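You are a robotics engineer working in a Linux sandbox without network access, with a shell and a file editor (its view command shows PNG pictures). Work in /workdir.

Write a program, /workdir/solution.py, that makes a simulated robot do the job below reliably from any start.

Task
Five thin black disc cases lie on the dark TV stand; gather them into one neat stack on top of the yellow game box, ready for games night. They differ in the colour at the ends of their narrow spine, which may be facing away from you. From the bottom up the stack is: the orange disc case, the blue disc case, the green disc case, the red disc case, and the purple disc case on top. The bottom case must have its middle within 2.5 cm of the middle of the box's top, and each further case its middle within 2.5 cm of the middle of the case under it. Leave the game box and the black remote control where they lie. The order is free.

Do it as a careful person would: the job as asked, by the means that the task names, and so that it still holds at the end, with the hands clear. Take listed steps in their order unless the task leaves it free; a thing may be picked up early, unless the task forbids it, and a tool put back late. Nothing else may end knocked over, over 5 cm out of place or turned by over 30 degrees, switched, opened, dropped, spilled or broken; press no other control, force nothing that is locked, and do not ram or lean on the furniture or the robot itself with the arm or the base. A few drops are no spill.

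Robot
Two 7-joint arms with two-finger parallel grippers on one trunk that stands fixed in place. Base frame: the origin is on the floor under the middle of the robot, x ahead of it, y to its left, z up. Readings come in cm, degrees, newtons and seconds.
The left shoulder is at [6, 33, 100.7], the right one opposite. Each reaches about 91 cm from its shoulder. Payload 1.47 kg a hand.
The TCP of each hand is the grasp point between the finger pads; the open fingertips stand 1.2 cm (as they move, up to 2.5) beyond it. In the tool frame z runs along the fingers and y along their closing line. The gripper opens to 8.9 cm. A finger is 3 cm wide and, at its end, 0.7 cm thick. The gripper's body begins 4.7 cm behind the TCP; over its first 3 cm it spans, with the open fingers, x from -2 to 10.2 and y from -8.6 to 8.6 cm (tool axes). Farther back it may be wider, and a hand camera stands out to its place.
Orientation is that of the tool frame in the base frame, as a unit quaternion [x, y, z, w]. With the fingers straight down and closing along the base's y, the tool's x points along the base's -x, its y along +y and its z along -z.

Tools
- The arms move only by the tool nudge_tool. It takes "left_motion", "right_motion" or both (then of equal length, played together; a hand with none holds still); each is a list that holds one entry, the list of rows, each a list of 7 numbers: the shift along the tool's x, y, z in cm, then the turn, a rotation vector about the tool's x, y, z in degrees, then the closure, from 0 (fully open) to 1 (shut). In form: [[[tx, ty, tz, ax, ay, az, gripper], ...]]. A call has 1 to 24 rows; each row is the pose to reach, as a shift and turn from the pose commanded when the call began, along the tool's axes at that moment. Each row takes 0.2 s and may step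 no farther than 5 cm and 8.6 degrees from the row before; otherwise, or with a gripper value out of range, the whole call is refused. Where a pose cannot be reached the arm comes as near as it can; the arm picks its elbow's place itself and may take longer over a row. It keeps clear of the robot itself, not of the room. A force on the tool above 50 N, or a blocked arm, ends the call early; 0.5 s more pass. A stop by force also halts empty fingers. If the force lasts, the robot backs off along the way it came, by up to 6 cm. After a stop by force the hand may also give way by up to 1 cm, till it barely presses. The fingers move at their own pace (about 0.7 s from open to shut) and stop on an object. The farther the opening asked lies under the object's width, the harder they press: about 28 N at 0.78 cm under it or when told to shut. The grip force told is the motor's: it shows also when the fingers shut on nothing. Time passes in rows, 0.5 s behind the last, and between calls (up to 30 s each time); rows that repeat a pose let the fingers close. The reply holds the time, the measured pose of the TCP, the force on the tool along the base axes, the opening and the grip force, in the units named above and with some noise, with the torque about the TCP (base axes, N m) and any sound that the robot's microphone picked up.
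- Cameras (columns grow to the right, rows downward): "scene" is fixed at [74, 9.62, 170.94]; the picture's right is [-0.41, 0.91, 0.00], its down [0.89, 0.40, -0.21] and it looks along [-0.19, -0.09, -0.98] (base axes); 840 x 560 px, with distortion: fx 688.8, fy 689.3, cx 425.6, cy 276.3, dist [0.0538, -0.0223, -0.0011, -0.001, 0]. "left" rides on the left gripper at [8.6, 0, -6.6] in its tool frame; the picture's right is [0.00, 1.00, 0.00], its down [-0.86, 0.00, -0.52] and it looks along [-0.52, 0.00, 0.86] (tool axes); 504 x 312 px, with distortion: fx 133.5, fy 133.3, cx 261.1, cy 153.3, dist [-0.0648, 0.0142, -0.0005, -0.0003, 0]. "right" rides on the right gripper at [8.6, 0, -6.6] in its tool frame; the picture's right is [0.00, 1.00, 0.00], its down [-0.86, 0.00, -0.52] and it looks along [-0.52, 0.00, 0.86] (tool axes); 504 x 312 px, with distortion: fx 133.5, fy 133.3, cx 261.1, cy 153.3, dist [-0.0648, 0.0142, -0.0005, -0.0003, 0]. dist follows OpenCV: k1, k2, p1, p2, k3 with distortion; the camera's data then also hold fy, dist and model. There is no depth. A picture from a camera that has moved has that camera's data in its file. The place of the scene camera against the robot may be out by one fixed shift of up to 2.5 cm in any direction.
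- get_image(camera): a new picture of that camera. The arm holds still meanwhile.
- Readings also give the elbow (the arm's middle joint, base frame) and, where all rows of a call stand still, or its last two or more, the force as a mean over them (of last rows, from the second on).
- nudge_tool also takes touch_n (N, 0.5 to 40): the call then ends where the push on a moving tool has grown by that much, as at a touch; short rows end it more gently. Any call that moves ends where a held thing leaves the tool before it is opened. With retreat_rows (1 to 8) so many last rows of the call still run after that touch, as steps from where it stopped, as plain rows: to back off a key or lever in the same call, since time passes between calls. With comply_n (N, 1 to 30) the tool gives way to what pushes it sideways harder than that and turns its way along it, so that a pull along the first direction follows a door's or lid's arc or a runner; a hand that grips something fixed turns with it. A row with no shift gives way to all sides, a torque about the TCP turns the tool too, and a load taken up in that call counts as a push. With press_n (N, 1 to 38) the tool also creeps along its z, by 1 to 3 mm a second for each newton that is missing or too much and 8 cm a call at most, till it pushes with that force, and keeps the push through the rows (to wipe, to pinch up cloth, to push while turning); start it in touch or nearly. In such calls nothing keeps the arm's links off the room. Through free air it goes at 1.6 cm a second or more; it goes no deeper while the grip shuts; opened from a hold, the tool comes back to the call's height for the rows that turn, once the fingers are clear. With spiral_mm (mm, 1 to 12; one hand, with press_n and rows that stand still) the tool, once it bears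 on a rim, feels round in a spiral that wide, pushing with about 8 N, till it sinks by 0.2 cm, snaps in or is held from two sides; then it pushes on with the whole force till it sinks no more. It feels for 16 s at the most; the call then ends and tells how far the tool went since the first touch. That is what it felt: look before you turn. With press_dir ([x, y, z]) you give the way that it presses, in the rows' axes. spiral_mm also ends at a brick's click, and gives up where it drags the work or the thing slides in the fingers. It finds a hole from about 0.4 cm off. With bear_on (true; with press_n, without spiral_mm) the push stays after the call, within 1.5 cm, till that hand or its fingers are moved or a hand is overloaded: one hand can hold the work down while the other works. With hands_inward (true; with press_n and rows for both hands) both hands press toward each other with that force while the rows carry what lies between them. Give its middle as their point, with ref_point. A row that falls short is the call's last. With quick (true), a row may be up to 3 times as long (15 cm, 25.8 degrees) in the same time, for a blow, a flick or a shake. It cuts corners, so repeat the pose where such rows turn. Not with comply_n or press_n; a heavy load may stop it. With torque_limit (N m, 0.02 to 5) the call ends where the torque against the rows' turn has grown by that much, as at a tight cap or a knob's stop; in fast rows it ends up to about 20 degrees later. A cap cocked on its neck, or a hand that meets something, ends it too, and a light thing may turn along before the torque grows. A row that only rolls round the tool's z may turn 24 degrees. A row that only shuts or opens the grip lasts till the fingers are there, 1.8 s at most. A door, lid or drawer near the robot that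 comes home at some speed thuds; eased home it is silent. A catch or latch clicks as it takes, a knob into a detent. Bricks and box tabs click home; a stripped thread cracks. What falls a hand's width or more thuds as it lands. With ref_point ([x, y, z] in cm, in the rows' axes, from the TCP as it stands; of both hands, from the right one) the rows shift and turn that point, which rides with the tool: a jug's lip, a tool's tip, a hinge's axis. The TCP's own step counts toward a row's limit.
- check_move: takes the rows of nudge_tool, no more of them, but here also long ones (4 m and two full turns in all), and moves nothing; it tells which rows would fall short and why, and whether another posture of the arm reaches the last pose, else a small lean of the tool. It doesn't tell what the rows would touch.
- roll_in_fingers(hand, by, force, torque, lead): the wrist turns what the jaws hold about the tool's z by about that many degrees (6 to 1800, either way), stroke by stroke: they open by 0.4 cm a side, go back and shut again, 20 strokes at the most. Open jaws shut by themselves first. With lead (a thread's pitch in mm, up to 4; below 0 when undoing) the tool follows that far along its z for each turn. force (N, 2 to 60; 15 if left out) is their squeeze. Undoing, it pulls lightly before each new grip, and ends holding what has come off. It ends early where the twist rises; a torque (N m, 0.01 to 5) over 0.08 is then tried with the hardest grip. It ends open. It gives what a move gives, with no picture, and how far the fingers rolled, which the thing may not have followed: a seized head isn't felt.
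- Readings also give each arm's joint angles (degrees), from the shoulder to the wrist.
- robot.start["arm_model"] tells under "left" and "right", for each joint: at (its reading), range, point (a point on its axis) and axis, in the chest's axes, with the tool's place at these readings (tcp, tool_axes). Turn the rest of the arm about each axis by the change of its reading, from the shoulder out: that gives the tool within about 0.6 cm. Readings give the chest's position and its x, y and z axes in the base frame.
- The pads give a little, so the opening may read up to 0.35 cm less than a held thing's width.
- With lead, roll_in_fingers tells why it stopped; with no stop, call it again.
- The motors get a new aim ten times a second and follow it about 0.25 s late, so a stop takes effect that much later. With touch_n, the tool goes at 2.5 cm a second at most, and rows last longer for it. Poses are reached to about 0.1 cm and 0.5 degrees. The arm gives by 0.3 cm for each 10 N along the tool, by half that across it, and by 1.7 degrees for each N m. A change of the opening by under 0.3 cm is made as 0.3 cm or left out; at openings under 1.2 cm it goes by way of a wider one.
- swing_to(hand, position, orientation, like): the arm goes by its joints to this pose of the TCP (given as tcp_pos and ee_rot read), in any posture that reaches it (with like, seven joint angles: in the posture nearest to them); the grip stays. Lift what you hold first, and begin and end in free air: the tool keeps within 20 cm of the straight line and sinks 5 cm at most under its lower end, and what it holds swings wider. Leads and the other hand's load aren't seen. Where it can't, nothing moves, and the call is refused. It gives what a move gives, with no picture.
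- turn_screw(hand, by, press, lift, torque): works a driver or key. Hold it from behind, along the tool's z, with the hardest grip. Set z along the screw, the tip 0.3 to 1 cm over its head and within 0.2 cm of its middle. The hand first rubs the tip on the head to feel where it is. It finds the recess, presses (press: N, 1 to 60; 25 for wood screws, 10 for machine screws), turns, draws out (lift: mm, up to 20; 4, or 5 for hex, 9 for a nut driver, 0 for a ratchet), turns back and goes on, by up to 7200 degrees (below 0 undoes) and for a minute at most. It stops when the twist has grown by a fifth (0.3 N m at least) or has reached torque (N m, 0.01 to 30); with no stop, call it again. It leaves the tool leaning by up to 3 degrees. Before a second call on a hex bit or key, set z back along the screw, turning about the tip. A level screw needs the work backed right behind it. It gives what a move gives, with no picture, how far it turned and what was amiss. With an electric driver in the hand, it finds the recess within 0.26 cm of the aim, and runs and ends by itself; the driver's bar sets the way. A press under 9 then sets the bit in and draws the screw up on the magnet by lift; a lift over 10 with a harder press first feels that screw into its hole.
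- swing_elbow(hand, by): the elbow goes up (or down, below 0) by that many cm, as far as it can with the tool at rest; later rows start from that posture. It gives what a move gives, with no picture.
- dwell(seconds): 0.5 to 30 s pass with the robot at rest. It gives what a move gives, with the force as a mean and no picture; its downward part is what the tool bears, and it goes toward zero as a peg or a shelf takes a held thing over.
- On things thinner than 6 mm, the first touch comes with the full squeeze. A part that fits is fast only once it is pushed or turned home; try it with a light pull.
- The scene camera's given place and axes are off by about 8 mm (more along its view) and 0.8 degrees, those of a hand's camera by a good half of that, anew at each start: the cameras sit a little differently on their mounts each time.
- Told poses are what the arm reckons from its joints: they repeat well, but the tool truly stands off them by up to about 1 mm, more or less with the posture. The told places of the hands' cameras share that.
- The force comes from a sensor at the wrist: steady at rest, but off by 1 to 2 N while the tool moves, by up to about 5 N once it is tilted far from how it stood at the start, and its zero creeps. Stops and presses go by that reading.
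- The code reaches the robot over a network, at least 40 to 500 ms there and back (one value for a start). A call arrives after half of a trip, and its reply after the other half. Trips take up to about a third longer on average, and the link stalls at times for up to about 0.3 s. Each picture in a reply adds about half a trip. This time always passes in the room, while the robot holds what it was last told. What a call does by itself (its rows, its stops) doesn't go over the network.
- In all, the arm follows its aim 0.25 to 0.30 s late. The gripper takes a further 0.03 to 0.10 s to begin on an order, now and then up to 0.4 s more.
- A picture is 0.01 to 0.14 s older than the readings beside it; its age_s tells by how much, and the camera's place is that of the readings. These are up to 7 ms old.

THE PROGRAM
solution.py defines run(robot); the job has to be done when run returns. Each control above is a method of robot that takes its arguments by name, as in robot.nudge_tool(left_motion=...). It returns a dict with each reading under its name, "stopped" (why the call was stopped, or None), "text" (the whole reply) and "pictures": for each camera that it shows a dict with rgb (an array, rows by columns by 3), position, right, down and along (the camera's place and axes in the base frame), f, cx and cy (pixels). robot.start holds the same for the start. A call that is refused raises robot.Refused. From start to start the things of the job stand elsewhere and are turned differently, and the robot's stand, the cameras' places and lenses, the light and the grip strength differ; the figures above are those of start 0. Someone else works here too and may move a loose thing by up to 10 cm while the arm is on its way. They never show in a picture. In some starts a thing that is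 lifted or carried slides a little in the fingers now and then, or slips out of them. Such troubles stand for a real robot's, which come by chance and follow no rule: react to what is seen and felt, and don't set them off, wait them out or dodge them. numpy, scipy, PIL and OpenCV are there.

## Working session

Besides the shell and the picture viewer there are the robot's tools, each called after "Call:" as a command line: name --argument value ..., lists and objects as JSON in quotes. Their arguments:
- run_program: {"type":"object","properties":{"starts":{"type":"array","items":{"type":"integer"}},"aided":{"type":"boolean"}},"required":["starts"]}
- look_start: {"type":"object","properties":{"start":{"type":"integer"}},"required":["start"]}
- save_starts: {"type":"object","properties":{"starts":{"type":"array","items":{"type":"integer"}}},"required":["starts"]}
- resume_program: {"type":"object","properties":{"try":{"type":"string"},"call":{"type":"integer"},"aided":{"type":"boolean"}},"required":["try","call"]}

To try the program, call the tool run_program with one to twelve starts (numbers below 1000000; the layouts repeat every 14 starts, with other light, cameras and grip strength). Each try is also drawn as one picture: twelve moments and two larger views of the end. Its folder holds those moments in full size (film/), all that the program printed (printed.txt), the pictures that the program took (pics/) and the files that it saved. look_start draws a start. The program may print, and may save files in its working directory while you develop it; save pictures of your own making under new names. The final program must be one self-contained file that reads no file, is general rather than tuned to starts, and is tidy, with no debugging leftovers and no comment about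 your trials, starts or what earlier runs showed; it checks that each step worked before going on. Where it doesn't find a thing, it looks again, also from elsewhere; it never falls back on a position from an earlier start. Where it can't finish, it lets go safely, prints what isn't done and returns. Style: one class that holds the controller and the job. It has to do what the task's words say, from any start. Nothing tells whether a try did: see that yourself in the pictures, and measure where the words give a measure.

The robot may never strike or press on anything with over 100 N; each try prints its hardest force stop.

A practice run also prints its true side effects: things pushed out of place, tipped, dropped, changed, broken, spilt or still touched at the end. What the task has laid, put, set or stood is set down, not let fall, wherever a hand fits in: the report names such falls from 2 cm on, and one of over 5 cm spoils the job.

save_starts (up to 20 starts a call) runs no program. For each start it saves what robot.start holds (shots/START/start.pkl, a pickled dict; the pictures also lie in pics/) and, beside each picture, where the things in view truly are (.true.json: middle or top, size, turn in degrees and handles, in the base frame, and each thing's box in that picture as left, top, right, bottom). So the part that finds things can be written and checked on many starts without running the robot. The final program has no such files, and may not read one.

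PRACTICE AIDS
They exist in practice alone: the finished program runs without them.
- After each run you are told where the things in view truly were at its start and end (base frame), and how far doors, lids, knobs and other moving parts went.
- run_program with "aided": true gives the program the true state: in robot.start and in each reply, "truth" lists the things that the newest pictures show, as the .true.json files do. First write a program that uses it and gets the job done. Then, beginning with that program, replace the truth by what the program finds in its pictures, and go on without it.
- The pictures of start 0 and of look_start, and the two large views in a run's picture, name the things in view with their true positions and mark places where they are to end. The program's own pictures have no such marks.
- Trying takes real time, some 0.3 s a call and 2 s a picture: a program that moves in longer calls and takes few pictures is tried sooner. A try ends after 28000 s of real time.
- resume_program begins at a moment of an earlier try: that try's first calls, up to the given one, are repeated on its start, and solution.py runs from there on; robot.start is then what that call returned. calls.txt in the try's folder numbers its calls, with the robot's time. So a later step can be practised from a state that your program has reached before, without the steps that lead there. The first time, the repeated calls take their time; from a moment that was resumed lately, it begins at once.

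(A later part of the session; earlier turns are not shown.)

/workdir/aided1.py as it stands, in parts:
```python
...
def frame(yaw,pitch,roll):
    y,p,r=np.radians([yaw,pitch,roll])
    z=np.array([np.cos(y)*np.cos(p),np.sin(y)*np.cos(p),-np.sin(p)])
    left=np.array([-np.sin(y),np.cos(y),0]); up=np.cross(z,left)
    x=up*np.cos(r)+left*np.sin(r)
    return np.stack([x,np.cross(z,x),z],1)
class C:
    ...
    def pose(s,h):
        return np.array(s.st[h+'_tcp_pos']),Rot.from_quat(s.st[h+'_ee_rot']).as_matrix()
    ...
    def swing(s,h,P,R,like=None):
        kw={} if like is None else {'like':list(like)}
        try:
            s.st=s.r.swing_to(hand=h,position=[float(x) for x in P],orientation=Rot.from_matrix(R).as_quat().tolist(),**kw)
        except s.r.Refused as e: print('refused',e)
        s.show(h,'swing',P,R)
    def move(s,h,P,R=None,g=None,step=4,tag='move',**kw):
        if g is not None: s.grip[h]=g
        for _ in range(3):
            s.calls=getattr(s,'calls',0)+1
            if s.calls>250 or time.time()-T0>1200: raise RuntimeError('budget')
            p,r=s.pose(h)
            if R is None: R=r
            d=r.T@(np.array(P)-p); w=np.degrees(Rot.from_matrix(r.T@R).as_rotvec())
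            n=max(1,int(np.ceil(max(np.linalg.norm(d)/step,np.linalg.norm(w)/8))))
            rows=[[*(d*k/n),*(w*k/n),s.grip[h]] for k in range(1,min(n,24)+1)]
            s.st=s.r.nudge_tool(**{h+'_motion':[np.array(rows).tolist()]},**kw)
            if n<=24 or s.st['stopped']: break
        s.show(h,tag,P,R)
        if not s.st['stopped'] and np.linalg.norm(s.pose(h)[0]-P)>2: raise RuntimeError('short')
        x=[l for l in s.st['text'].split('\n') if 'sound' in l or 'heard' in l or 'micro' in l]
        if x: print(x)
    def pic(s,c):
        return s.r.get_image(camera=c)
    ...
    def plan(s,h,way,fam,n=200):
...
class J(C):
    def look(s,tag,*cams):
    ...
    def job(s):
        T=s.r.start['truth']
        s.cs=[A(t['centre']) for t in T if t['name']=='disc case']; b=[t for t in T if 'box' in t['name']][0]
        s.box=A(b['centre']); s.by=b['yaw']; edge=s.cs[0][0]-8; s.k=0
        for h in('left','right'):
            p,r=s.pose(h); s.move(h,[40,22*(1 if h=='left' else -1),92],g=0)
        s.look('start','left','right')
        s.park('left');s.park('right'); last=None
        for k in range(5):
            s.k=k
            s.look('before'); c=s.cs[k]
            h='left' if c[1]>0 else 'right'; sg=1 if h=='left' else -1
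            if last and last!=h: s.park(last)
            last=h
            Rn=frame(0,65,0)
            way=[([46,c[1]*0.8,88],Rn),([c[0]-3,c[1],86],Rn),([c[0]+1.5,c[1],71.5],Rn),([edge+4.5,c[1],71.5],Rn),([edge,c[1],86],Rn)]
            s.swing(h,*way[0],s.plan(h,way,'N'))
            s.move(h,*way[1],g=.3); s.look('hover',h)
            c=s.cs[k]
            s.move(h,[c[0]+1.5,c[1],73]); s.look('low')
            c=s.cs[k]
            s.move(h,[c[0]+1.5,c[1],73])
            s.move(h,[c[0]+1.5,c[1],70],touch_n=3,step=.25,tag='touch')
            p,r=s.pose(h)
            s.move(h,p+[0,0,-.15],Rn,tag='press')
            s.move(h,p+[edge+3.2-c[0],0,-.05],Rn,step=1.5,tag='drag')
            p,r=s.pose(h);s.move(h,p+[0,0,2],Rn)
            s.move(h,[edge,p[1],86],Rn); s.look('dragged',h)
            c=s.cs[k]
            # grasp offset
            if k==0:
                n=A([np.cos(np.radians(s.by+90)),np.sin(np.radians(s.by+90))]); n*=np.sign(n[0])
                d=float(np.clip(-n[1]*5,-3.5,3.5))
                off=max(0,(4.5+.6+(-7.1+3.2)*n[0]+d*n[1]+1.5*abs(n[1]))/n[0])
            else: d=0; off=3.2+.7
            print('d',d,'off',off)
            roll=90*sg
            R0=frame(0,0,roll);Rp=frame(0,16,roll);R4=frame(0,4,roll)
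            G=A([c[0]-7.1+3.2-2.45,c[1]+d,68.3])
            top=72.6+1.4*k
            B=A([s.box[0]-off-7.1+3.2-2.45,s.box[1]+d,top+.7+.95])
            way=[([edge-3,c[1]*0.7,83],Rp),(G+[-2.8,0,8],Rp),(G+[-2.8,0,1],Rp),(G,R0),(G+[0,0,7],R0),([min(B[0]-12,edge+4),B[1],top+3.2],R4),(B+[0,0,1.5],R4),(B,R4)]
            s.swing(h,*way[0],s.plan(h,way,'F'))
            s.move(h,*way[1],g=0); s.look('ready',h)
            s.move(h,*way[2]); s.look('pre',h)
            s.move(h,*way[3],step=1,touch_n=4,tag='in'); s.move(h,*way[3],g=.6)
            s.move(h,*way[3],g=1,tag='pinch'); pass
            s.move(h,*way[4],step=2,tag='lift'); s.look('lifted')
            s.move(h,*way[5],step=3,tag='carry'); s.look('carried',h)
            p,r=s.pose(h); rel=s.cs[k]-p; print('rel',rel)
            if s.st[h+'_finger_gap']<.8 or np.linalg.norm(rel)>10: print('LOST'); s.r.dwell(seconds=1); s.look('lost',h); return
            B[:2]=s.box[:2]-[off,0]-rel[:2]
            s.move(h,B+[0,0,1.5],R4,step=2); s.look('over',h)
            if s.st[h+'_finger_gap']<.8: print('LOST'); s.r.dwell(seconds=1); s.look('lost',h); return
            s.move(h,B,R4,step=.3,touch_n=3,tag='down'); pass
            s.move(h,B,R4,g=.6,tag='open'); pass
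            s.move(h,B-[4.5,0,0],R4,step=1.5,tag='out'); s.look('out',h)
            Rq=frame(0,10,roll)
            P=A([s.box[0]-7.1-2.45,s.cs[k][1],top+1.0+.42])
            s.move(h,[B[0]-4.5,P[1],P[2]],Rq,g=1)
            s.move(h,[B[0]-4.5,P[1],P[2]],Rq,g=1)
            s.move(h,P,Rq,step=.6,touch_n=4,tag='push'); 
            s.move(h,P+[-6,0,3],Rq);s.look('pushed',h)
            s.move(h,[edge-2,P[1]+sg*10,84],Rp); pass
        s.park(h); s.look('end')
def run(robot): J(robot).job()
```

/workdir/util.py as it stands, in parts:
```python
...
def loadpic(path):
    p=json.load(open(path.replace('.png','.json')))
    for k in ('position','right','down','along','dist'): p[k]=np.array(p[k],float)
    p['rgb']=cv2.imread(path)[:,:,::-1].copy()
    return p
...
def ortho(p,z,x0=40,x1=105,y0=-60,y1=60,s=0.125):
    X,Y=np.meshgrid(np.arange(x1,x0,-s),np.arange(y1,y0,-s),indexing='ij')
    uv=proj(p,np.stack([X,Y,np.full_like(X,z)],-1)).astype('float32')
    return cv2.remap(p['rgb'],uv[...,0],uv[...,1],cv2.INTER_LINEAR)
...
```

View /workdir/runs/007_start7/film.png

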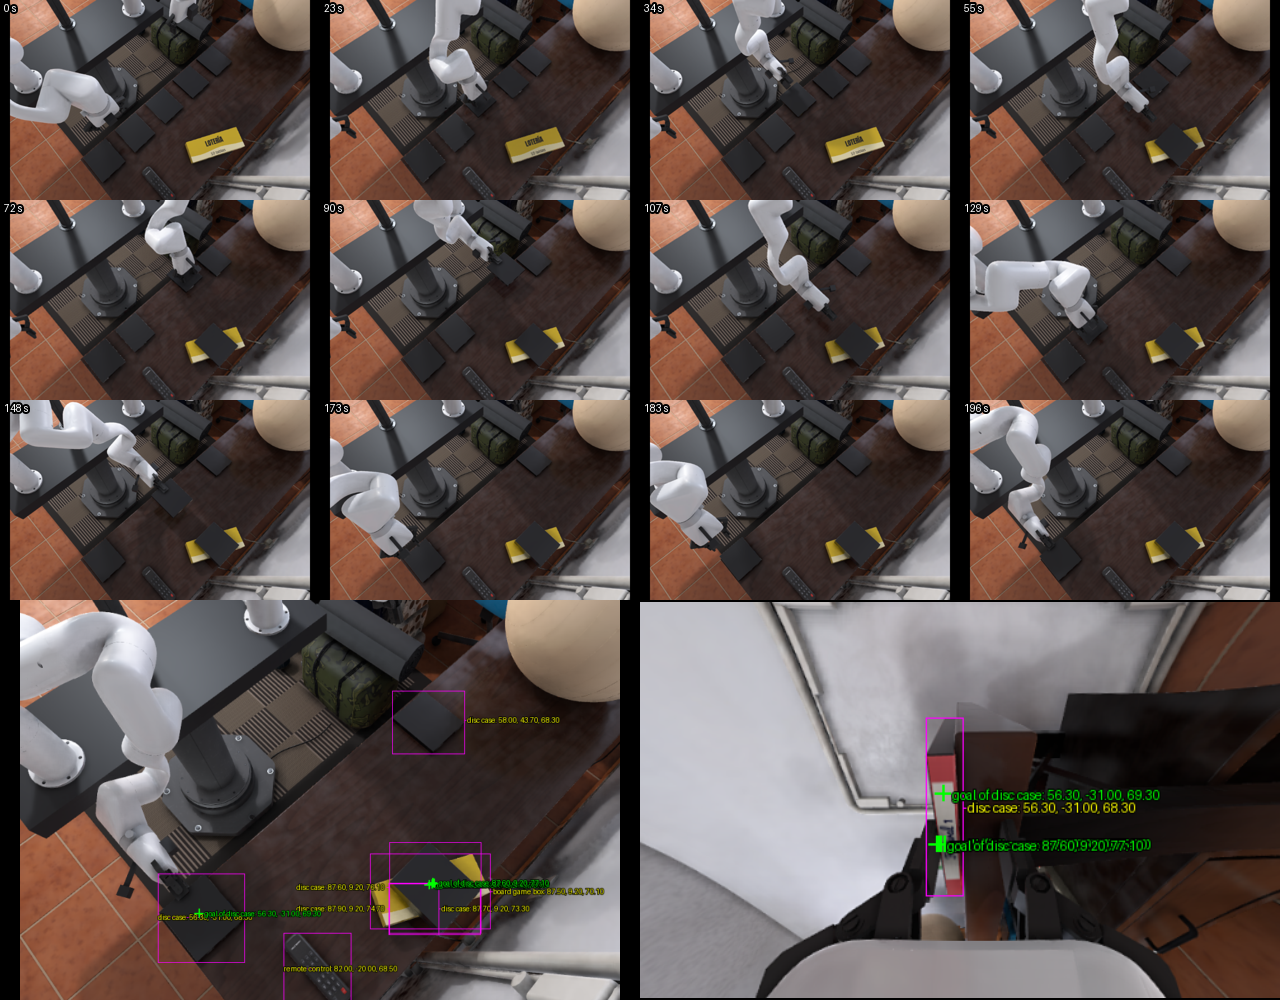

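```bash
cd /workdir; ls runs/007_start11/pics/*.png | sed 's/.*\///; s/.png//' | tr '\n' ' ' | cut -c1-900; python3 - <<'EOF'
from util import *
import glob
def show(files,z,out,x0=42,x1=97,y0=-25,y1=30,s=.14,cols=4):
    ims=[]
    for f,zz in zip(files,z):
        o=ortho(loadpic(f),zz,x0,x1,y0,y1,s)
        o=np.clip((o/255.)**0.55*255*1.1,0,255).astype('uint8')[:,:,::-1].copy()
        cv2.putText(o,f.split('start')[1].replace('/pics/',' '),(5,15),0,.5,(0,255,0),1); ims.append(o)
    while len(ims)%cols: ims.append(ims[0]*0)
    cv2.imwrite(out,np.vstack([np.hstack(ims[i:i+cols]) for i in range(0,len(ims),cols)]))
F=sorted(glob.glob('runs/007_start11/pics/*scene.png'))
show(F[13:25],[69,69,69,69,69,69,76,77.6,77.3,75.4,75.4,75.4],'v/a.png')
EOF
```

```text
000_left 000_right 000_scene 003_scene 004_left 005_right 009_scene 012_scene 013_right 015_scene 023_scene 024_right 028_scene 029_right 031_scene 032_right 038_scene 040_scene 041_right 043_scene 044_right 049_scene 050_right 056_scene 057_right 059_scene 064_scene 065_left 067_scene 075_scene 076_left 080_scene 081_left 083_scene 084_left 090_scene 092_scene 093_left 095_scene 096_left 100_scene 101_left 107_scene 108_left 110_scene 115_scene 116_right 118_scene 126_scene 127_right 130_scene 131_right 133_scene 134_right 139_scene 141_scene 142_right 144_scene 145_right 149_scene 150_right 155_scene 156_right 158_scene 161_scene 162_right 164_scene 171_scene 172_right 175_scene 176_right 178_scene 179_right 184_scene 186_scene 187_right 189_scene 190_right 194_scene 195_right 200_scene 201_right 203_scene 207_scene 208_left 210_scene 217_scene 218_left 221_scene 222_left 224_scene 225
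```

View /workdir/v/a.png

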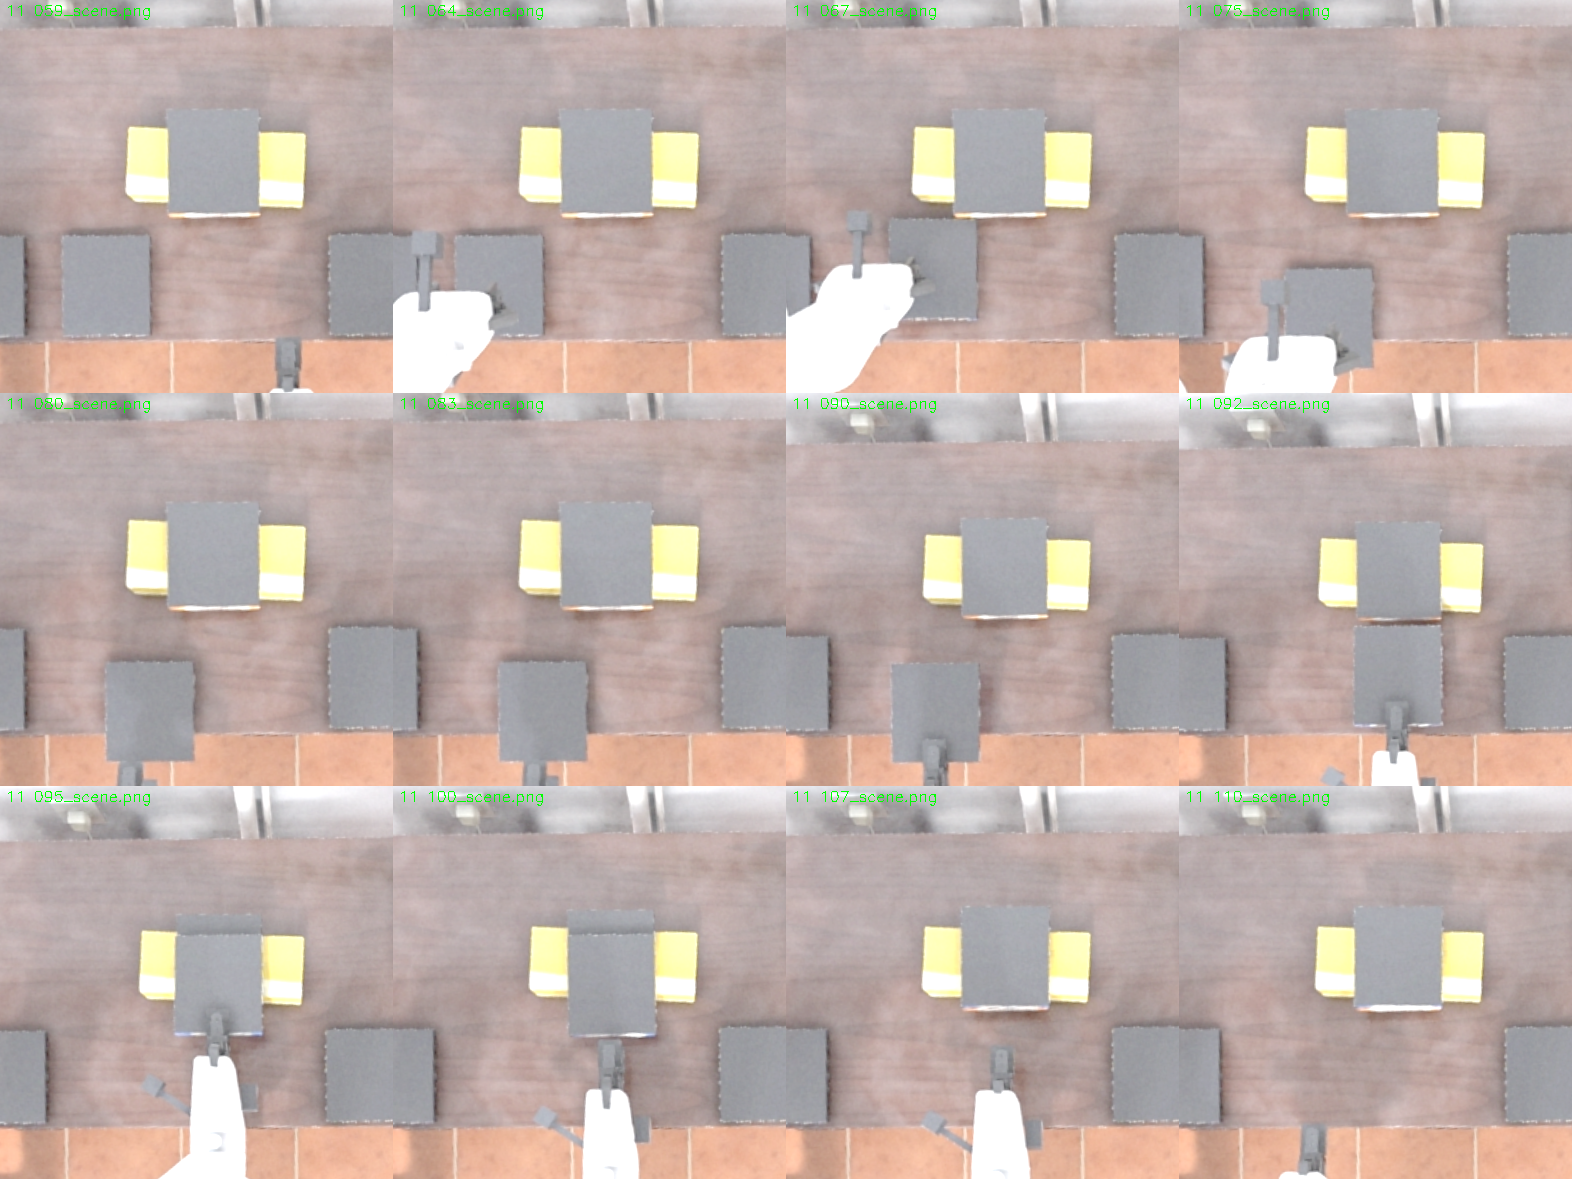

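```bash
cd /workdir; python3 - <<'EOF'
s=open('aided1.py').read()
a=s.index("        for h in('left','right'):\n            p,r=s.pose(h); s.move(h,[40");b=s.index("        for k in range(5):")
s=s[:a]+"""        for h in('left','right'):
            p,r=s.pose(h); s.move(h,[40,22*(1 if h=='left' else -1),88],g=0)
        s.look('start','left','right')
        for h in('left','right'):
            sg=1 if h=='left' else -1
            way=[([46,sg*22,90],frame(0,65,0)),([57,sg*18,90],frame(0,65,0)),([40,sg*40,92],frame(0,65,0))]
            s.swing(h,*way[0],s.plan(h,way,'N'))
            s.move(h,*way[1]); s.pic(h); s.move(h,*way[2])
        last=None
"""+s[b:]
a=s.index("            s.move(h,*way[1],g=.3); s.look('hover',h)");b=s.index("            # grasp offset")
s=s[:a]+"""            s.move(h,*way[1],g=.3)
            for _ in range(3):
                for _ in range(3):
                    c=s.cs[k].copy()
                    s.move(h,[c[0]+1.5,c[1],73.5]); s.look('low',h)
                    if np.linalg.norm(c-s.cs[k])<.5: break
                    s.r.dwell(seconds=1); s.look('again')
                s.move(h,[c[0]+1.5,c[1],70],touch_n=3,step=.25,tag='touch')
                p,r=s.pose(h)
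                s.move(h,p+[0,0,-.15],Rn,tag='press')
                s.move(h,p+[edge+3.1-c[0],0,-.05],Rn,step=1.5,tag='drag')
                p,r=s.pose(h);s.move(h,p+[0,0,2],Rn)
                s.move(h,[edge,p[1],86],Rn); s.look('dragged',h)
                c=s.cs[k]
                if abs(c[0]-edge-3.2)<.4: break
            else: return
"""+s[b:]
s=s.replace("Rp=frame(0,16,roll)","Rp=frame(0,20,roll)").replace("(G+[-2.8,0,8],Rp),(G+[-2.8,0,1],Rp)","(G+[-3,0,8],Rp),(G+[-3,0,.8],Rp)")
s=s.replace("s.move(h,*way[1],g=0); s.look('ready',h)","s.move(h,*way[1],g=.5)")
s=s.replace("s.move(h,*way[3],step=1,touch_n=4,tag='in'); s.move(h,*way[3],g=.6)","s.move(h,*way[3],step=1,touch_n=4,tag='in')\n            if s.st['stopped']: return")
s=s.replace("s.move(h,*way[4],step=2,tag='lift'); s.look('lifted')","s.move(h,G+[0,0,1],step=1,tag='lift'); s.move(h,G+[4.5,0,1.2],step=2,tag='lift2'); s.move(h,G+[5,0,7],step=2,tag='lift3'); s.look('lifted')")
s=s.replace("            if n<=24 or s.st['stopped']: break\n","            if s.st['stopped'] and 'force on the tool changed' not in s.st['stopped']:\n                print('STOP',tag,s.st['text']); s.look('stop',h); s.r.dwell(seconds=1); s.look('stop2',h); raise RuntimeError('stopped')\n            if n<=24 or s.st['stopped']: break\n")
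s=s.replace("s.look('over',h)","s.look('over')").replace("s.look('out',h)","s.look('out')")
s=s.replace("def run(robot): J(robot).job()","""def run(robot):
    import io,contextlib
    with open('log.txt','w') as f, contextlib.redirect_stdout(f):
        try: J(robot).job()
        except RuntimeError as e: print('END',e)
    print(open('log.txt').read()[-120:])""")
open('aided1.py','w').write(s);open('solution.py','w').write(s)
EOF
grep -n "while" solution.py; python3 -m py_compile solution.py
```

```text
(no output)
```

Call:
run_program --starts '[14,16,18,19,20,22,23,24]' --aided true

```text
start 14: the program ran to its end; ended at 52 s after 40 calls; force stops 1, the hardest at 63 N; side effects: disc case is still touched; picture: runs/008_start14/film.png
truly, at the start (base frame, cm): disc case middle [63.0, 1.7, 68.3], turned 90.0 degrees; board game box middle [84.0, 3.5, 70.1], turned 117.0 degrees; disc case middle [63.0, 20.7, 68.3], turned 90.0 degrees; disc case middle [63.0, -17.3, 68.3], turned 90.0 degrees; disc case middle [63.0, -35.3, 68.3], turned -90.0 degrees; disc case middle [63.0, 38.7, 68.3], turned 90.0 degrees; remote control middle [87.0, -25.0, 68.5], turned -90.0 degrees
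truly, at the end (base frame, cm): disc case middle [59.7, 1.6, 69.0], turned 168.0 degrees; board game box middle [84.0, 3.5, 70.1], turned 117.0 degrees; disc case middle [63.0, 20.7, 68.3], turned 90.0 degrees; disc case middle [63.0, -17.3, 68.3], turned 90.0 degrees; disc case middle [63.0, -35.3, 68.3], turned -90.0 degrees; disc case middle [63.0, 38.7, 68.3], turned 90.0 degrees; tablet charger plug middle [72.1, 7.3, 42.0], turned -78.0 degrees; router front aerial middle [76.0, -5.8, 44.4], turned to 0.0 degrees (shut 0.0, open 75.0); backup battery plug middle [77.9, 8.5, 41.2], turned -78.0 degrees; power strip middle [75.5, 8.0, 38.1], turned -78.0 degrees; router power button middle [76.8, -16.2, 40.7], slid to -0.0 (shut 0.0, open 0.3); tablet cable middle [59.6, 18.2, 33.3]; remote control middle [87.0, -25.0, 68.5], turned -90.0 degrees; router rear aerial middle [88.0, -6.7, 44.4], turned to 0.0 degrees (shut 0.0, open 75.0); router middle [81.5, -13.0, 38.5], turned -94.0 degrees; power strip switch middle [85.9, 9.6, 40.3], slid to 1.2 (shut 0.0, open 1.2)
truly, parts that move: router front aerial turns from 0 (shut) to 75 (open) degrees: 0 at the start, 0 to 0 on the way, 0 at the end; router rear aerial turns from 0 (shut) to 75 (open) degrees: 0 at the start, 0 to 0 on the way, 0 at the end; power strip switch slides from 0 (shut) to 12 (open) mm: 12 at the start, 12 to 12 on the way, 12 at the end; router power button slides from 0 (shut) to 3 (open) mm: -0 at the start, -0 to -0 on the way, -0 at the end
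 from after the stop); the commanded pose is now the measured one
   T stop 0 [59.7  1.6 69. ] [68.0, 70.0]
END stopped

start 16: the program ran to its end; ended at 48 s after 40 calls; force stops 1, the hardest at 50 N; side effects: disc case is still touched; picture: runs/008_start16/film.png
truly, at the start (base frame, cm): disc case middle [58.0, 1.7, 68.3], turned 90.0 degrees; board game box middle [75.6, 3.4, 70.1], turned 68.0 degrees; disc case middle [58.0, 20.7, 68.3], turned 90.0 degrees; disc case middle [58.0, -17.3, 68.3], turned 90.0 degrees; disc case middle [58.0, -35.3, 68.3], turned -90.0 degrees; disc case middle [58.0, 38.7, 68.3], turned 90.0 degrees
truly, at the end (base frame, cm): disc case middle [54.7, 1.8, 69.3], turned -16.0 degrees; board game box middle [75.6, 3.4, 70.1], turned 68.0 degrees; disc case middle [58.0, 20.7, 68.3], turned 90.0 degrees; disc case middle [58.0, -17.3, 68.3], turned 90.0 degrees; disc case middle [58.0, -35.3, 68.3], turned -90.0 degrees; disc case middle [58.0, 38.7, 68.3], turned 90.0 degrees; tablet charger plug middle [67.1, 7.3, 42.0], turned -78.0 degrees; router front aerial middle [71.0, -5.8, 44.4], turned to 0.0 degrees (shut 0.0, open 75.0); backup battery plug middle [72.9, 8.5, 41.2], turned -78.0 degrees; power strip middle [70.5, 8.0, 38.1], turned -78.0 degrees; tablet cable middle [54.6, 18.2, 33.3]; router power button middle [71.8, -16.2, 40.7], slid to -0.0 (shut 0.0, open 0.3); power strip switch middle [80.9, 9.6, 40.3], slid to 1.2 (shut 0.0, open 1.2); remote control middle [82.0, -25.0, 68.5], turned -90.0 degrees; router middle [76.5, -13.0, 38.5], turned -94.0 degrees
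truly, parts that move: router front aerial turns from 0 (shut) to 75 (open) degrees: 0 at the start, 0 to 0 on the way, 0 at the end; power strip switch slides from 0 (shut) to 12 (open) mm: 12 at the start, 12 to 12 on the way, 12 at the end; router rear aerial turns from 0 (shut) to 75 (open) degrees: 0 at the start, 0 to 0 on the way, 0 at the end; router power button slides from 0 (shut) to 3 (open) mm: -0 at the start, -0 to -0 on the way, -0 at the end
 from after the stop); the commanded pose is now the measured one
   T stop 0 [54.7  1.8 69.3] [68.6, 70.0]
END stopped

start 18: the program ran to its end; ended at 54 s after 40 calls; force stops 1, the hardest at 61 N; side effects: disc case is still touched; picture: runs/008_start18/film.png
truly, at the start (base frame, cm): disc case middle [58.0, 1.7, 68.3], turned 90.0 degrees; board game box middle [81.3, 6.2, 70.1], turned -132.0 degrees; disc case middle [58.0, 20.7, 68.3], turned 90.0 degrees; disc case middle [58.0, -17.3, 68.3], turned 90.0 degrees; disc case middle [58.0, -35.3, 68.3], turned -90.0 degrees; disc case middle [58.0, 38.7, 68.3], turned 90.0 degrees; remote control middle [82.0, -25.0, 68.5], turned -90.0 degrees
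truly, at the end (base frame, cm): disc case middle [54.7, 1.6, 68.9], turned 159.0 degrees; board game box middle [81.3, 6.2, 70.1], turned -132.0 degrees; disc case middle [58.0, 20.7, 68.3], turned 90.0 degrees; disc case middle [58.0, -17.3, 68.3], turned 90.0 degrees; disc case middle [58.0, -35.3, 68.3], turned -90.0 degrees; disc case middle [58.0, 38.7, 68.3], turned 90.0 degrees; tablet charger plug middle [67.1, 7.3, 42.0], turned -78.0 degrees; router front aerial middle [71.0, -5.8, 44.4], turned to 0.0 degrees (shut 0.0, open 75.0); backup battery plug middle [72.9, 8.5, 41.2], turned -78.0 degrees; power strip middle [70.5, 8.0, 38.1], turned -78.0 degrees; tablet cable middle [54.6, 18.2, 33.3]; router power button middle [71.8, -16.2, 40.7], slid to -0.0 (shut 0.0, open 0.3); backup battery cord middle [79.4, 16.1, 38.8]
truly, parts that move: router front aerial turns from 0 (shut) to 75 (open) degrees: 0 at the start, 0 to 0 on the way, 0 at the end; power strip switch slides from 0 (shut) to 12 (open) mm: 12 at the start, 12 to 12 on the way, 12 at the end; router power button slides from 0 (shut) to 3 (open) mm: -0 at the start, -0 to -0 on the way, -0 at the end
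 from after the stop); the commanded pose is now the measured one
   T stop 0 [54.7  1.6 68.9] [67.9, 69.9]
END stopped

start 19: the program ran to its end; ended at 52 s after 40 calls; force stops 1, the hardest at 64 N; side effects: disc case is still touched; picture: runs/008_start19/film.png
truly, at the start (base frame, cm): disc case middle [63.0, -3.3, 68.3], turned 90.0 degrees; board game box middle [80.8, -1.2, 70.1], turned 104.0 degrees; disc case middle [63.0, 15.7, 68.3], turned 90.0 degrees; disc case middle [63.0, -22.3, 68.3], turned 90.0 degrees; disc case middle [63.0, -40.3, 68.3], turned -90.0 degrees; disc case middle [63.0, 33.7, 68.3], turned 90.0 degrees; remote control middle [87.0, -30.0, 68.5], turned -90.0 degrees
truly, at the end (base frame, cm): disc case middle [59.6, -3.2, 69.0], turned -166.0 degrees; board game box middle [80.8, -1.2, 70.1], turned 104.0 degrees; disc case middle [63.0, 15.7, 68.3], turned 90.0 degrees; disc case middle [63.0, -22.3, 68.3], turned 90.0 degrees; disc case middle [63.0, -40.3, 68.3], turned -90.0 degrees; disc case middle [63.0, 33.7, 68.3], turned 90.0 degrees; tablet charger plug middle [72.1, 2.3, 42.0], turned -78.0 degrees; router front aerial middle [76.0, -10.8, 44.4], turned to 0.0 degrees (shut 0.0, open 75.0); backup battery plug middle [77.9, 3.5, 41.2], turned -78.0 degrees; power strip middle [75.5, 3.0, 38.1], turned -78.0 degrees; router power button middle [76.8, -21.2, 40.7], slid to -0.0 (shut 0.0, open 0.3); tablet cable middle [59.6, 13.2, 33.3]; backup battery power button middle [67.9, 23.8, 41.5], slid to -0.0 (shut 0.0, open 0.3); remote control middle [87.0, -30.0, 68.5], turned -90.0 degrees; router pairing button middle [79.8, -21.4, 40.7], slid to -0.0 (shut 0.0, open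 0.3); router middle [81.5, -18.0, 38.5], turned -94.0 degrees
truly, parts that move: router front aerial turns from 0 (shut) to 75 (open) degrees: 0 at the start, 0 to 0 on the way, 0 at the end; router power button slides from 0 (shut) to 3 (open) mm: -0 at the start, -0 to -0 on the way, -0 at the end; backup battery power button slides from 0 (shut) to 3 (open) mm: -0 at the start, -0 to -0 on the way, -0 at the end; router pairing button slides from 0 (shut) to 3 (open) mm: -0 at the start, -0 to -0 on the way, -0 at the end; router rear aerial turns from 0 (shut) to 75 (open) degrees: 0 at the start, 0 to 0 on the way, 0 at the end
 from after the stop); the commanded pose is now the measured one
   T stop 0 [59.6 -3.2 69. ] [68.0, 70.0]
END stopped

start 20: the program ran to its end; ended at 68 s after 40 calls; force stops 1, the hardest at 61 N; side effects: disc case is still touched; picture: runs/008_start20/film.png
truly, at the start (base frame, cm): disc case middle [63.0, 1.7, 68.3], turned 90.0 degrees; board game box middle [80.1, 6.3, 70.1], turned -72.0 degrees; disc case middle [63.0, 20.7, 68.3], turned 90.0 degrees; disc case middle [63.0, -17.3, 68.3], turned 90.0 degrees; disc case middle [63.0, -35.3, 68.3], turned -90.0 degrees; disc case middle [63.0, 38.7, 68.3], turned 90.0 degrees; remote control middle [87.0, -25.0, 68.5], turned -90.0 degrees
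truly, at the end (base frame, cm): disc case middle [59.6, 1.6, 69.0], turned 155.0 degrees; board game box middle [80.1, 6.3, 70.1], turned -72.0 degrees; disc case middle [63.0, 20.7, 68.3], turned 90.0 degrees; disc case middle [63.0, -17.3, 68.3], turned 90.0 degrees; disc case middle [63.0, -35.3, 68.3], turned -90.0 degrees; disc case middle [63.0, 38.7, 68.3], turned 90.0 degrees; tablet charger plug middle [72.1, 7.3, 42.0], turned -78.0 degrees; router front aerial middle [76.0, -5.8, 44.4], turned to 0.0 degrees (shut 0.0, open 75.0); backup battery plug middle [77.9, 8.5, 41.2], turned -78.0 degrees; power strip middle [75.5, 8.0, 38.1], turned -78.0 degrees; router power button middle [76.8, -16.2, 40.7], slid to -0.0 (shut 0.0, open 0.3); tablet cable middle [59.6, 18.2, 33.3]; remote control middle [87.0, -25.0, 68.5], turned -90.0 degrees; router pairing button middle [79.8, -16.4, 40.7], slid to -0.0 (shut 0.0, open 0.3); router middle [81.5, -13.0, 38.5], turned -94.0 degrees; power strip switch middle [85.9, 9.6, 40.3], slid to 1.2 (shut 0.0, open 1.2)
truly, parts that move: router front aerial turns from 0 (shut) to 75 (open) degrees: 0 at the start, 0 to 0 on the way, 0 at the end; router rear aerial turns from 0 (shut) to 75 (open) degrees: 0 at the start, 0 to 0 on the way, 0 at the end; power strip switch slides from 0 (shut) to 12 (open) mm: 12 at the start, 12 to 12 on the way, 12 at the end; router power button slides from 0 (shut) to 3 (open) mm: -0 at the start, -0 to -0 on the way, -0 at the end; router pairing button slides from 0 (shut) to 3 (open) mm: -0 at the start, -0 to -0 on the way, -0 at the end
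 from after the stop); the commanded pose is now the measured one
   T stop 0 [59.6  1.6 69. ] [67.9, 70.0]
END stopped

start 22: the program ran to its end; ended at 57 s after 40 calls; force stops 1, the hardest at 62 N; side effects: disc case is still touched; picture: runs/008_start22/film.png
truly, at the start (base frame, cm): disc case middle [58.0, 1.7, 68.3], turned 90.0 degrees; board game box middle [77.4, 4.0, 70.1], turned 67.0 degrees; disc case middle [58.0, 20.7, 68.3], turned 90.0 degrees; disc case middle [58.0, -17.3, 68.3], turned 90.0 degrees; disc case middle [58.0, -35.3, 68.3], turned -90.0 degrees; disc case middle [58.0, 38.7, 68.3], turned 90.0 degrees; remote control middle [82.0, -25.0, 68.5], turned -90.0 degrees
truly, at the end (base frame, cm): disc case middle [54.6, 1.5, 69.0], turned 169.0 degrees; board game box middle [77.4, 4.0, 70.1], turned 67.0 degrees; disc case middle [58.0, 20.7, 68.3], turned 90.0 degrees; disc case middle [58.0, -17.3, 68.3], turned 90.0 degrees; disc case middle [58.0, -35.3, 68.3], turned -90.0 degrees; disc case middle [58.0, 38.7, 68.3], turned 90.0 degrees; tablet charger plug middle [67.1, 7.3, 42.0], turned -78.0 degrees; router front aerial middle [71.0, -5.8, 44.4], turned to 0.0 degrees (shut 0.0, open 75.0); backup battery plug middle [72.9, 8.5, 41.2], turned -78.0 degrees; power strip middle [70.5, 8.0, 38.1], turned -78.0 degrees; tablet cable middle [54.6, 18.2, 33.3]; router power button middle [71.8, -16.2, 40.7], slid to -0.0 (shut 0.0, open 0.3); power strip switch middle [80.9, 9.6, 40.3], slid to 1.2 (shut 0.0, open 1.2); remote control middle [82.0, -25.0, 68.5], turned -90.0 degrees; router middle [76.5, -13.0, 38.5], turned -94.0 degrees
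truly, parts that move: router front aerial turns from 0 (shut) to 75 (open) degrees: 0 at the start, 0 to 0 on the way, 0 at the end; power strip switch slides from 0 (shut) to 12 (open) mm: 12 at the start, 12 to 12 on the way, 12 at the end; router rear aerial turns from 0 (shut) to 75 (open) degrees: 0 at the start, 0 to 0 on the way, 0 at the end; router power button slides from 0 (shut) to 3 (open) mm: -0 at the start, -0 to -0 on the way, -0 at the end
 from after the stop); the commanded pose is now the measured one
   T stop 0 [54.6  1.5 69. ] [68.0, 70.0]
END stopped

start 23: the program ran to its end; ended at 59 s after 40 calls; force stops 1, the hardest at 60 N; side effects: disc case is still touched; picture: runs/008_start23/film.png
truly, at the start (base frame, cm): disc case middle [58.0, -3.3, 68.3], turned 90.0 degrees; board game box middle [79.6, 1.1, 70.1], turned -76.0 degrees; disc case middle [58.0, 15.7, 68.3], turned 90.0 degrees; disc case middle [58.0, -22.3, 68.3], turned 90.0 degrees; disc case middle [58.0, -40.3, 68.3], turned -90.0 degrees; disc case middle [58.0, 33.7, 68.3], turned 90.0 degrees
truly, at the end (base frame, cm): disc case middle [54.6, -3.2, 69.0], turned -155.0 degrees; board game box middle [79.6, 1.1, 70.1], turned -76.0 degrees; disc case middle [58.0, 15.7, 68.3], turned 90.0 degrees; disc case middle [58.0, -22.3, 68.3], turned 90.0 degrees; disc case middle [58.0, -40.3, 68.3], turned -90.0 degrees; disc case middle [58.0, 33.7, 68.3], turned 90.0 degrees; tablet charger plug middle [67.1, 2.3, 42.0], turned -78.0 degrees; router front aerial middle [71.0, -10.8, 44.4], turned to 0.0 degrees (shut 0.0, open 75.0); backup battery plug middle [72.9, 3.5, 41.2], turned -78.0 degrees; power strip middle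 [70.5, 3.0, 38.1], turned -78.0 degrees; tablet cable middle [54.6, 13.2, 33.3]; router power button middle [71.8, -21.2, 40.7], slid to -0.0 (shut 0.0, open 0.3); backup battery power button middle [62.9, 23.8, 41.5], slid to -0.0 (shut 0.0, open 0.3); remote control middle [82.0, -30.0, 68.5], turned -90.0 degrees; router pairing button middle [74.8, -21.4, 40.7], slid to -0.0 (shut 0.0, open 0.3); router middle [76.5, -18.0, 38.5], turned -94.0 degrees
truly, parts that move: router front aerial turns from 0 (shut) to 75 (open) degrees: 0 at the start, 0 to 0 on the way, 0 at the end; router power button slides from 0 (shut) to 3 (open) mm: -0 at the start, -0 to -0 on the way, -0 at the end; backup battery power button slides from 0 (shut) to 3 (open) mm: -0 at the start, -0 to -0 on the way, -0 at the end; router pairing button slides from 0 (shut) to 3 (open) mm: -0 at the start, -0 to -0 on the way, -0 at the end; router rear aerial turns from 0 (shut) to 75 (open) degrees: 0 at the start, 0 to 0 on the way, 0 at the end
 from after the stop); the commanded pose is now the measured one
   T stop 0 [54.6 -3.2 69. ] [67.9, 70.0]
END stopped

start 24: the program ran to its end; ended at 49 s after 40 calls; force stops 1, the hardest at 66 N; side effects: disc case is still touched; picture: runs/008_start24/film.png
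truly, at the start (base frame, cm): disc case middle [63.0, 6.7, 68.3], turned 90.0 degrees; board game box middle [81.7, 11.2, 70.1], turned 74.0 degrees; disc case middle [63.0, 25.7, 68.3], turned 90.0 degrees; disc case middle [63.0, -12.3, 68.3], turned 90.0 degrees; disc case middle [63.0, -30.3, 68.3], turned -90.0 degrees; disc case middle [63.0, 43.7, 68.3], turned 90.0 degrees; remote control middle [87.0, -20.0, 68.5], turned -90.0 degrees
truly, at the end (base frame, cm): disc case middle [59.7, 6.7, 69.0], turned 164.0 degrees; board game box middle [81.7, 11.2, 70.1], turned 74.0 degrees; disc case middle [63.0, 25.7, 68.3], turned 90.0 degrees; disc case middle [63.0, -12.3, 68.3], turned 90.0 degrees; disc case middle [63.0, -30.3, 68.3], turned -90.0 degrees; disc case middle [63.0, 43.7, 68.3], turned 90.0 degrees; tablet charger plug middle [72.1, 12.3, 42.0], turned -78.0 degrees; router front aerial middle [76.0, -0.8, 44.4], turned to 0.0 degrees (shut 0.0, open 75.0); backup battery plug middle [77.9, 13.5, 41.2], turned -78.0 degrees; power strip middle [75.5, 13.0, 38.1], turned -78.0 degrees; tablet cable middle [59.6, 23.2, 33.3]; router power button middle [76.8, -11.2, 40.7], slid to -0.0 (shut 0.0, open 0.3); remote control middle [87.0, -20.0, 68.5], turned -90.0 degrees; power strip switch middle [85.9, 14.6, 40.3], slid to 1.2 (shut 0.0, open 1.2); router middle [81.5, -8.0, 38.5], turned -94.0 degrees
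truly, parts that move: router front aerial turns from 0 (shut) to 75 (open) degrees: 0 at the start, 0 to 0 on the way, 0 at the end; router power button slides from 0 (shut) to 3 (open) mm: -0 at the start, -0 to -0 on the way, -0 at the end; power strip switch slides from 0 (shut) to 12 (open) mm: 12 at the start, 12 to 12 on the way, 12 at the end
 from after the stop); the commanded pose is now the measured one
   T stop 0 [59.7  6.7 69. ] [68.0, 69.9]
END stopped
```

```bash
cd /workdir; for d in runs/008_*; do echo "== $d"; f=$(find $d -name log.txt); grep -h "rel \|T low\|T again\|T before\|T pre\|T start\|T stop\|T lost\|STOP\|LOST\|END\|sound\|heard\|box\|remote" $f | cut -c1-70 | awk '{printf "%s |", $0} END {print ""}' | sed 's/  */ /g'; done
```

```text
== runs/008_start14
STOP lift2 time_s: 49.8 | T stop 0 [59.7 1.6 69. ] [68.0, 70.0] |END stopped |
== runs/008_start16
STOP lift2 time_s: 46.1 | T stop 0 [54.7 1.8 69.3] [68.6, 70.0] |END stopped |
== runs/008_start18
STOP lift2 time_s: 51.2 | T stop 0 [54.7 1.6 68.9] [67.9, 69.9] |END stopped |
== runs/008_start19
STOP lift2 time_s: 49.9 | T stop 0 [59.6 -3.2 69. ] [68.0, 70.0] |END stopped |
== runs/008_start20
STOP lift2 time_s: 62.7 | T stop 0 [59.6 1.6 69. ] [67.9, 70.0] |END stopped |
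== runs/008_start22
STOP lift2 time_s: 53.7 | T stop 0 [54.6 1.5 69. ] [68.0, 70.0] |END stopped |
== runs/008_start23
STOP lift2 time_s: 55.4 | T stop 0 [54.6 -3.2 69. ] [67.9, 70.0] |END stopped |
== runs/008_start24
STOP lift2 time_s: 46.8 | T stop 0 [59.7 6.7 69. ] [68.0, 69.9] |END stopped |
```

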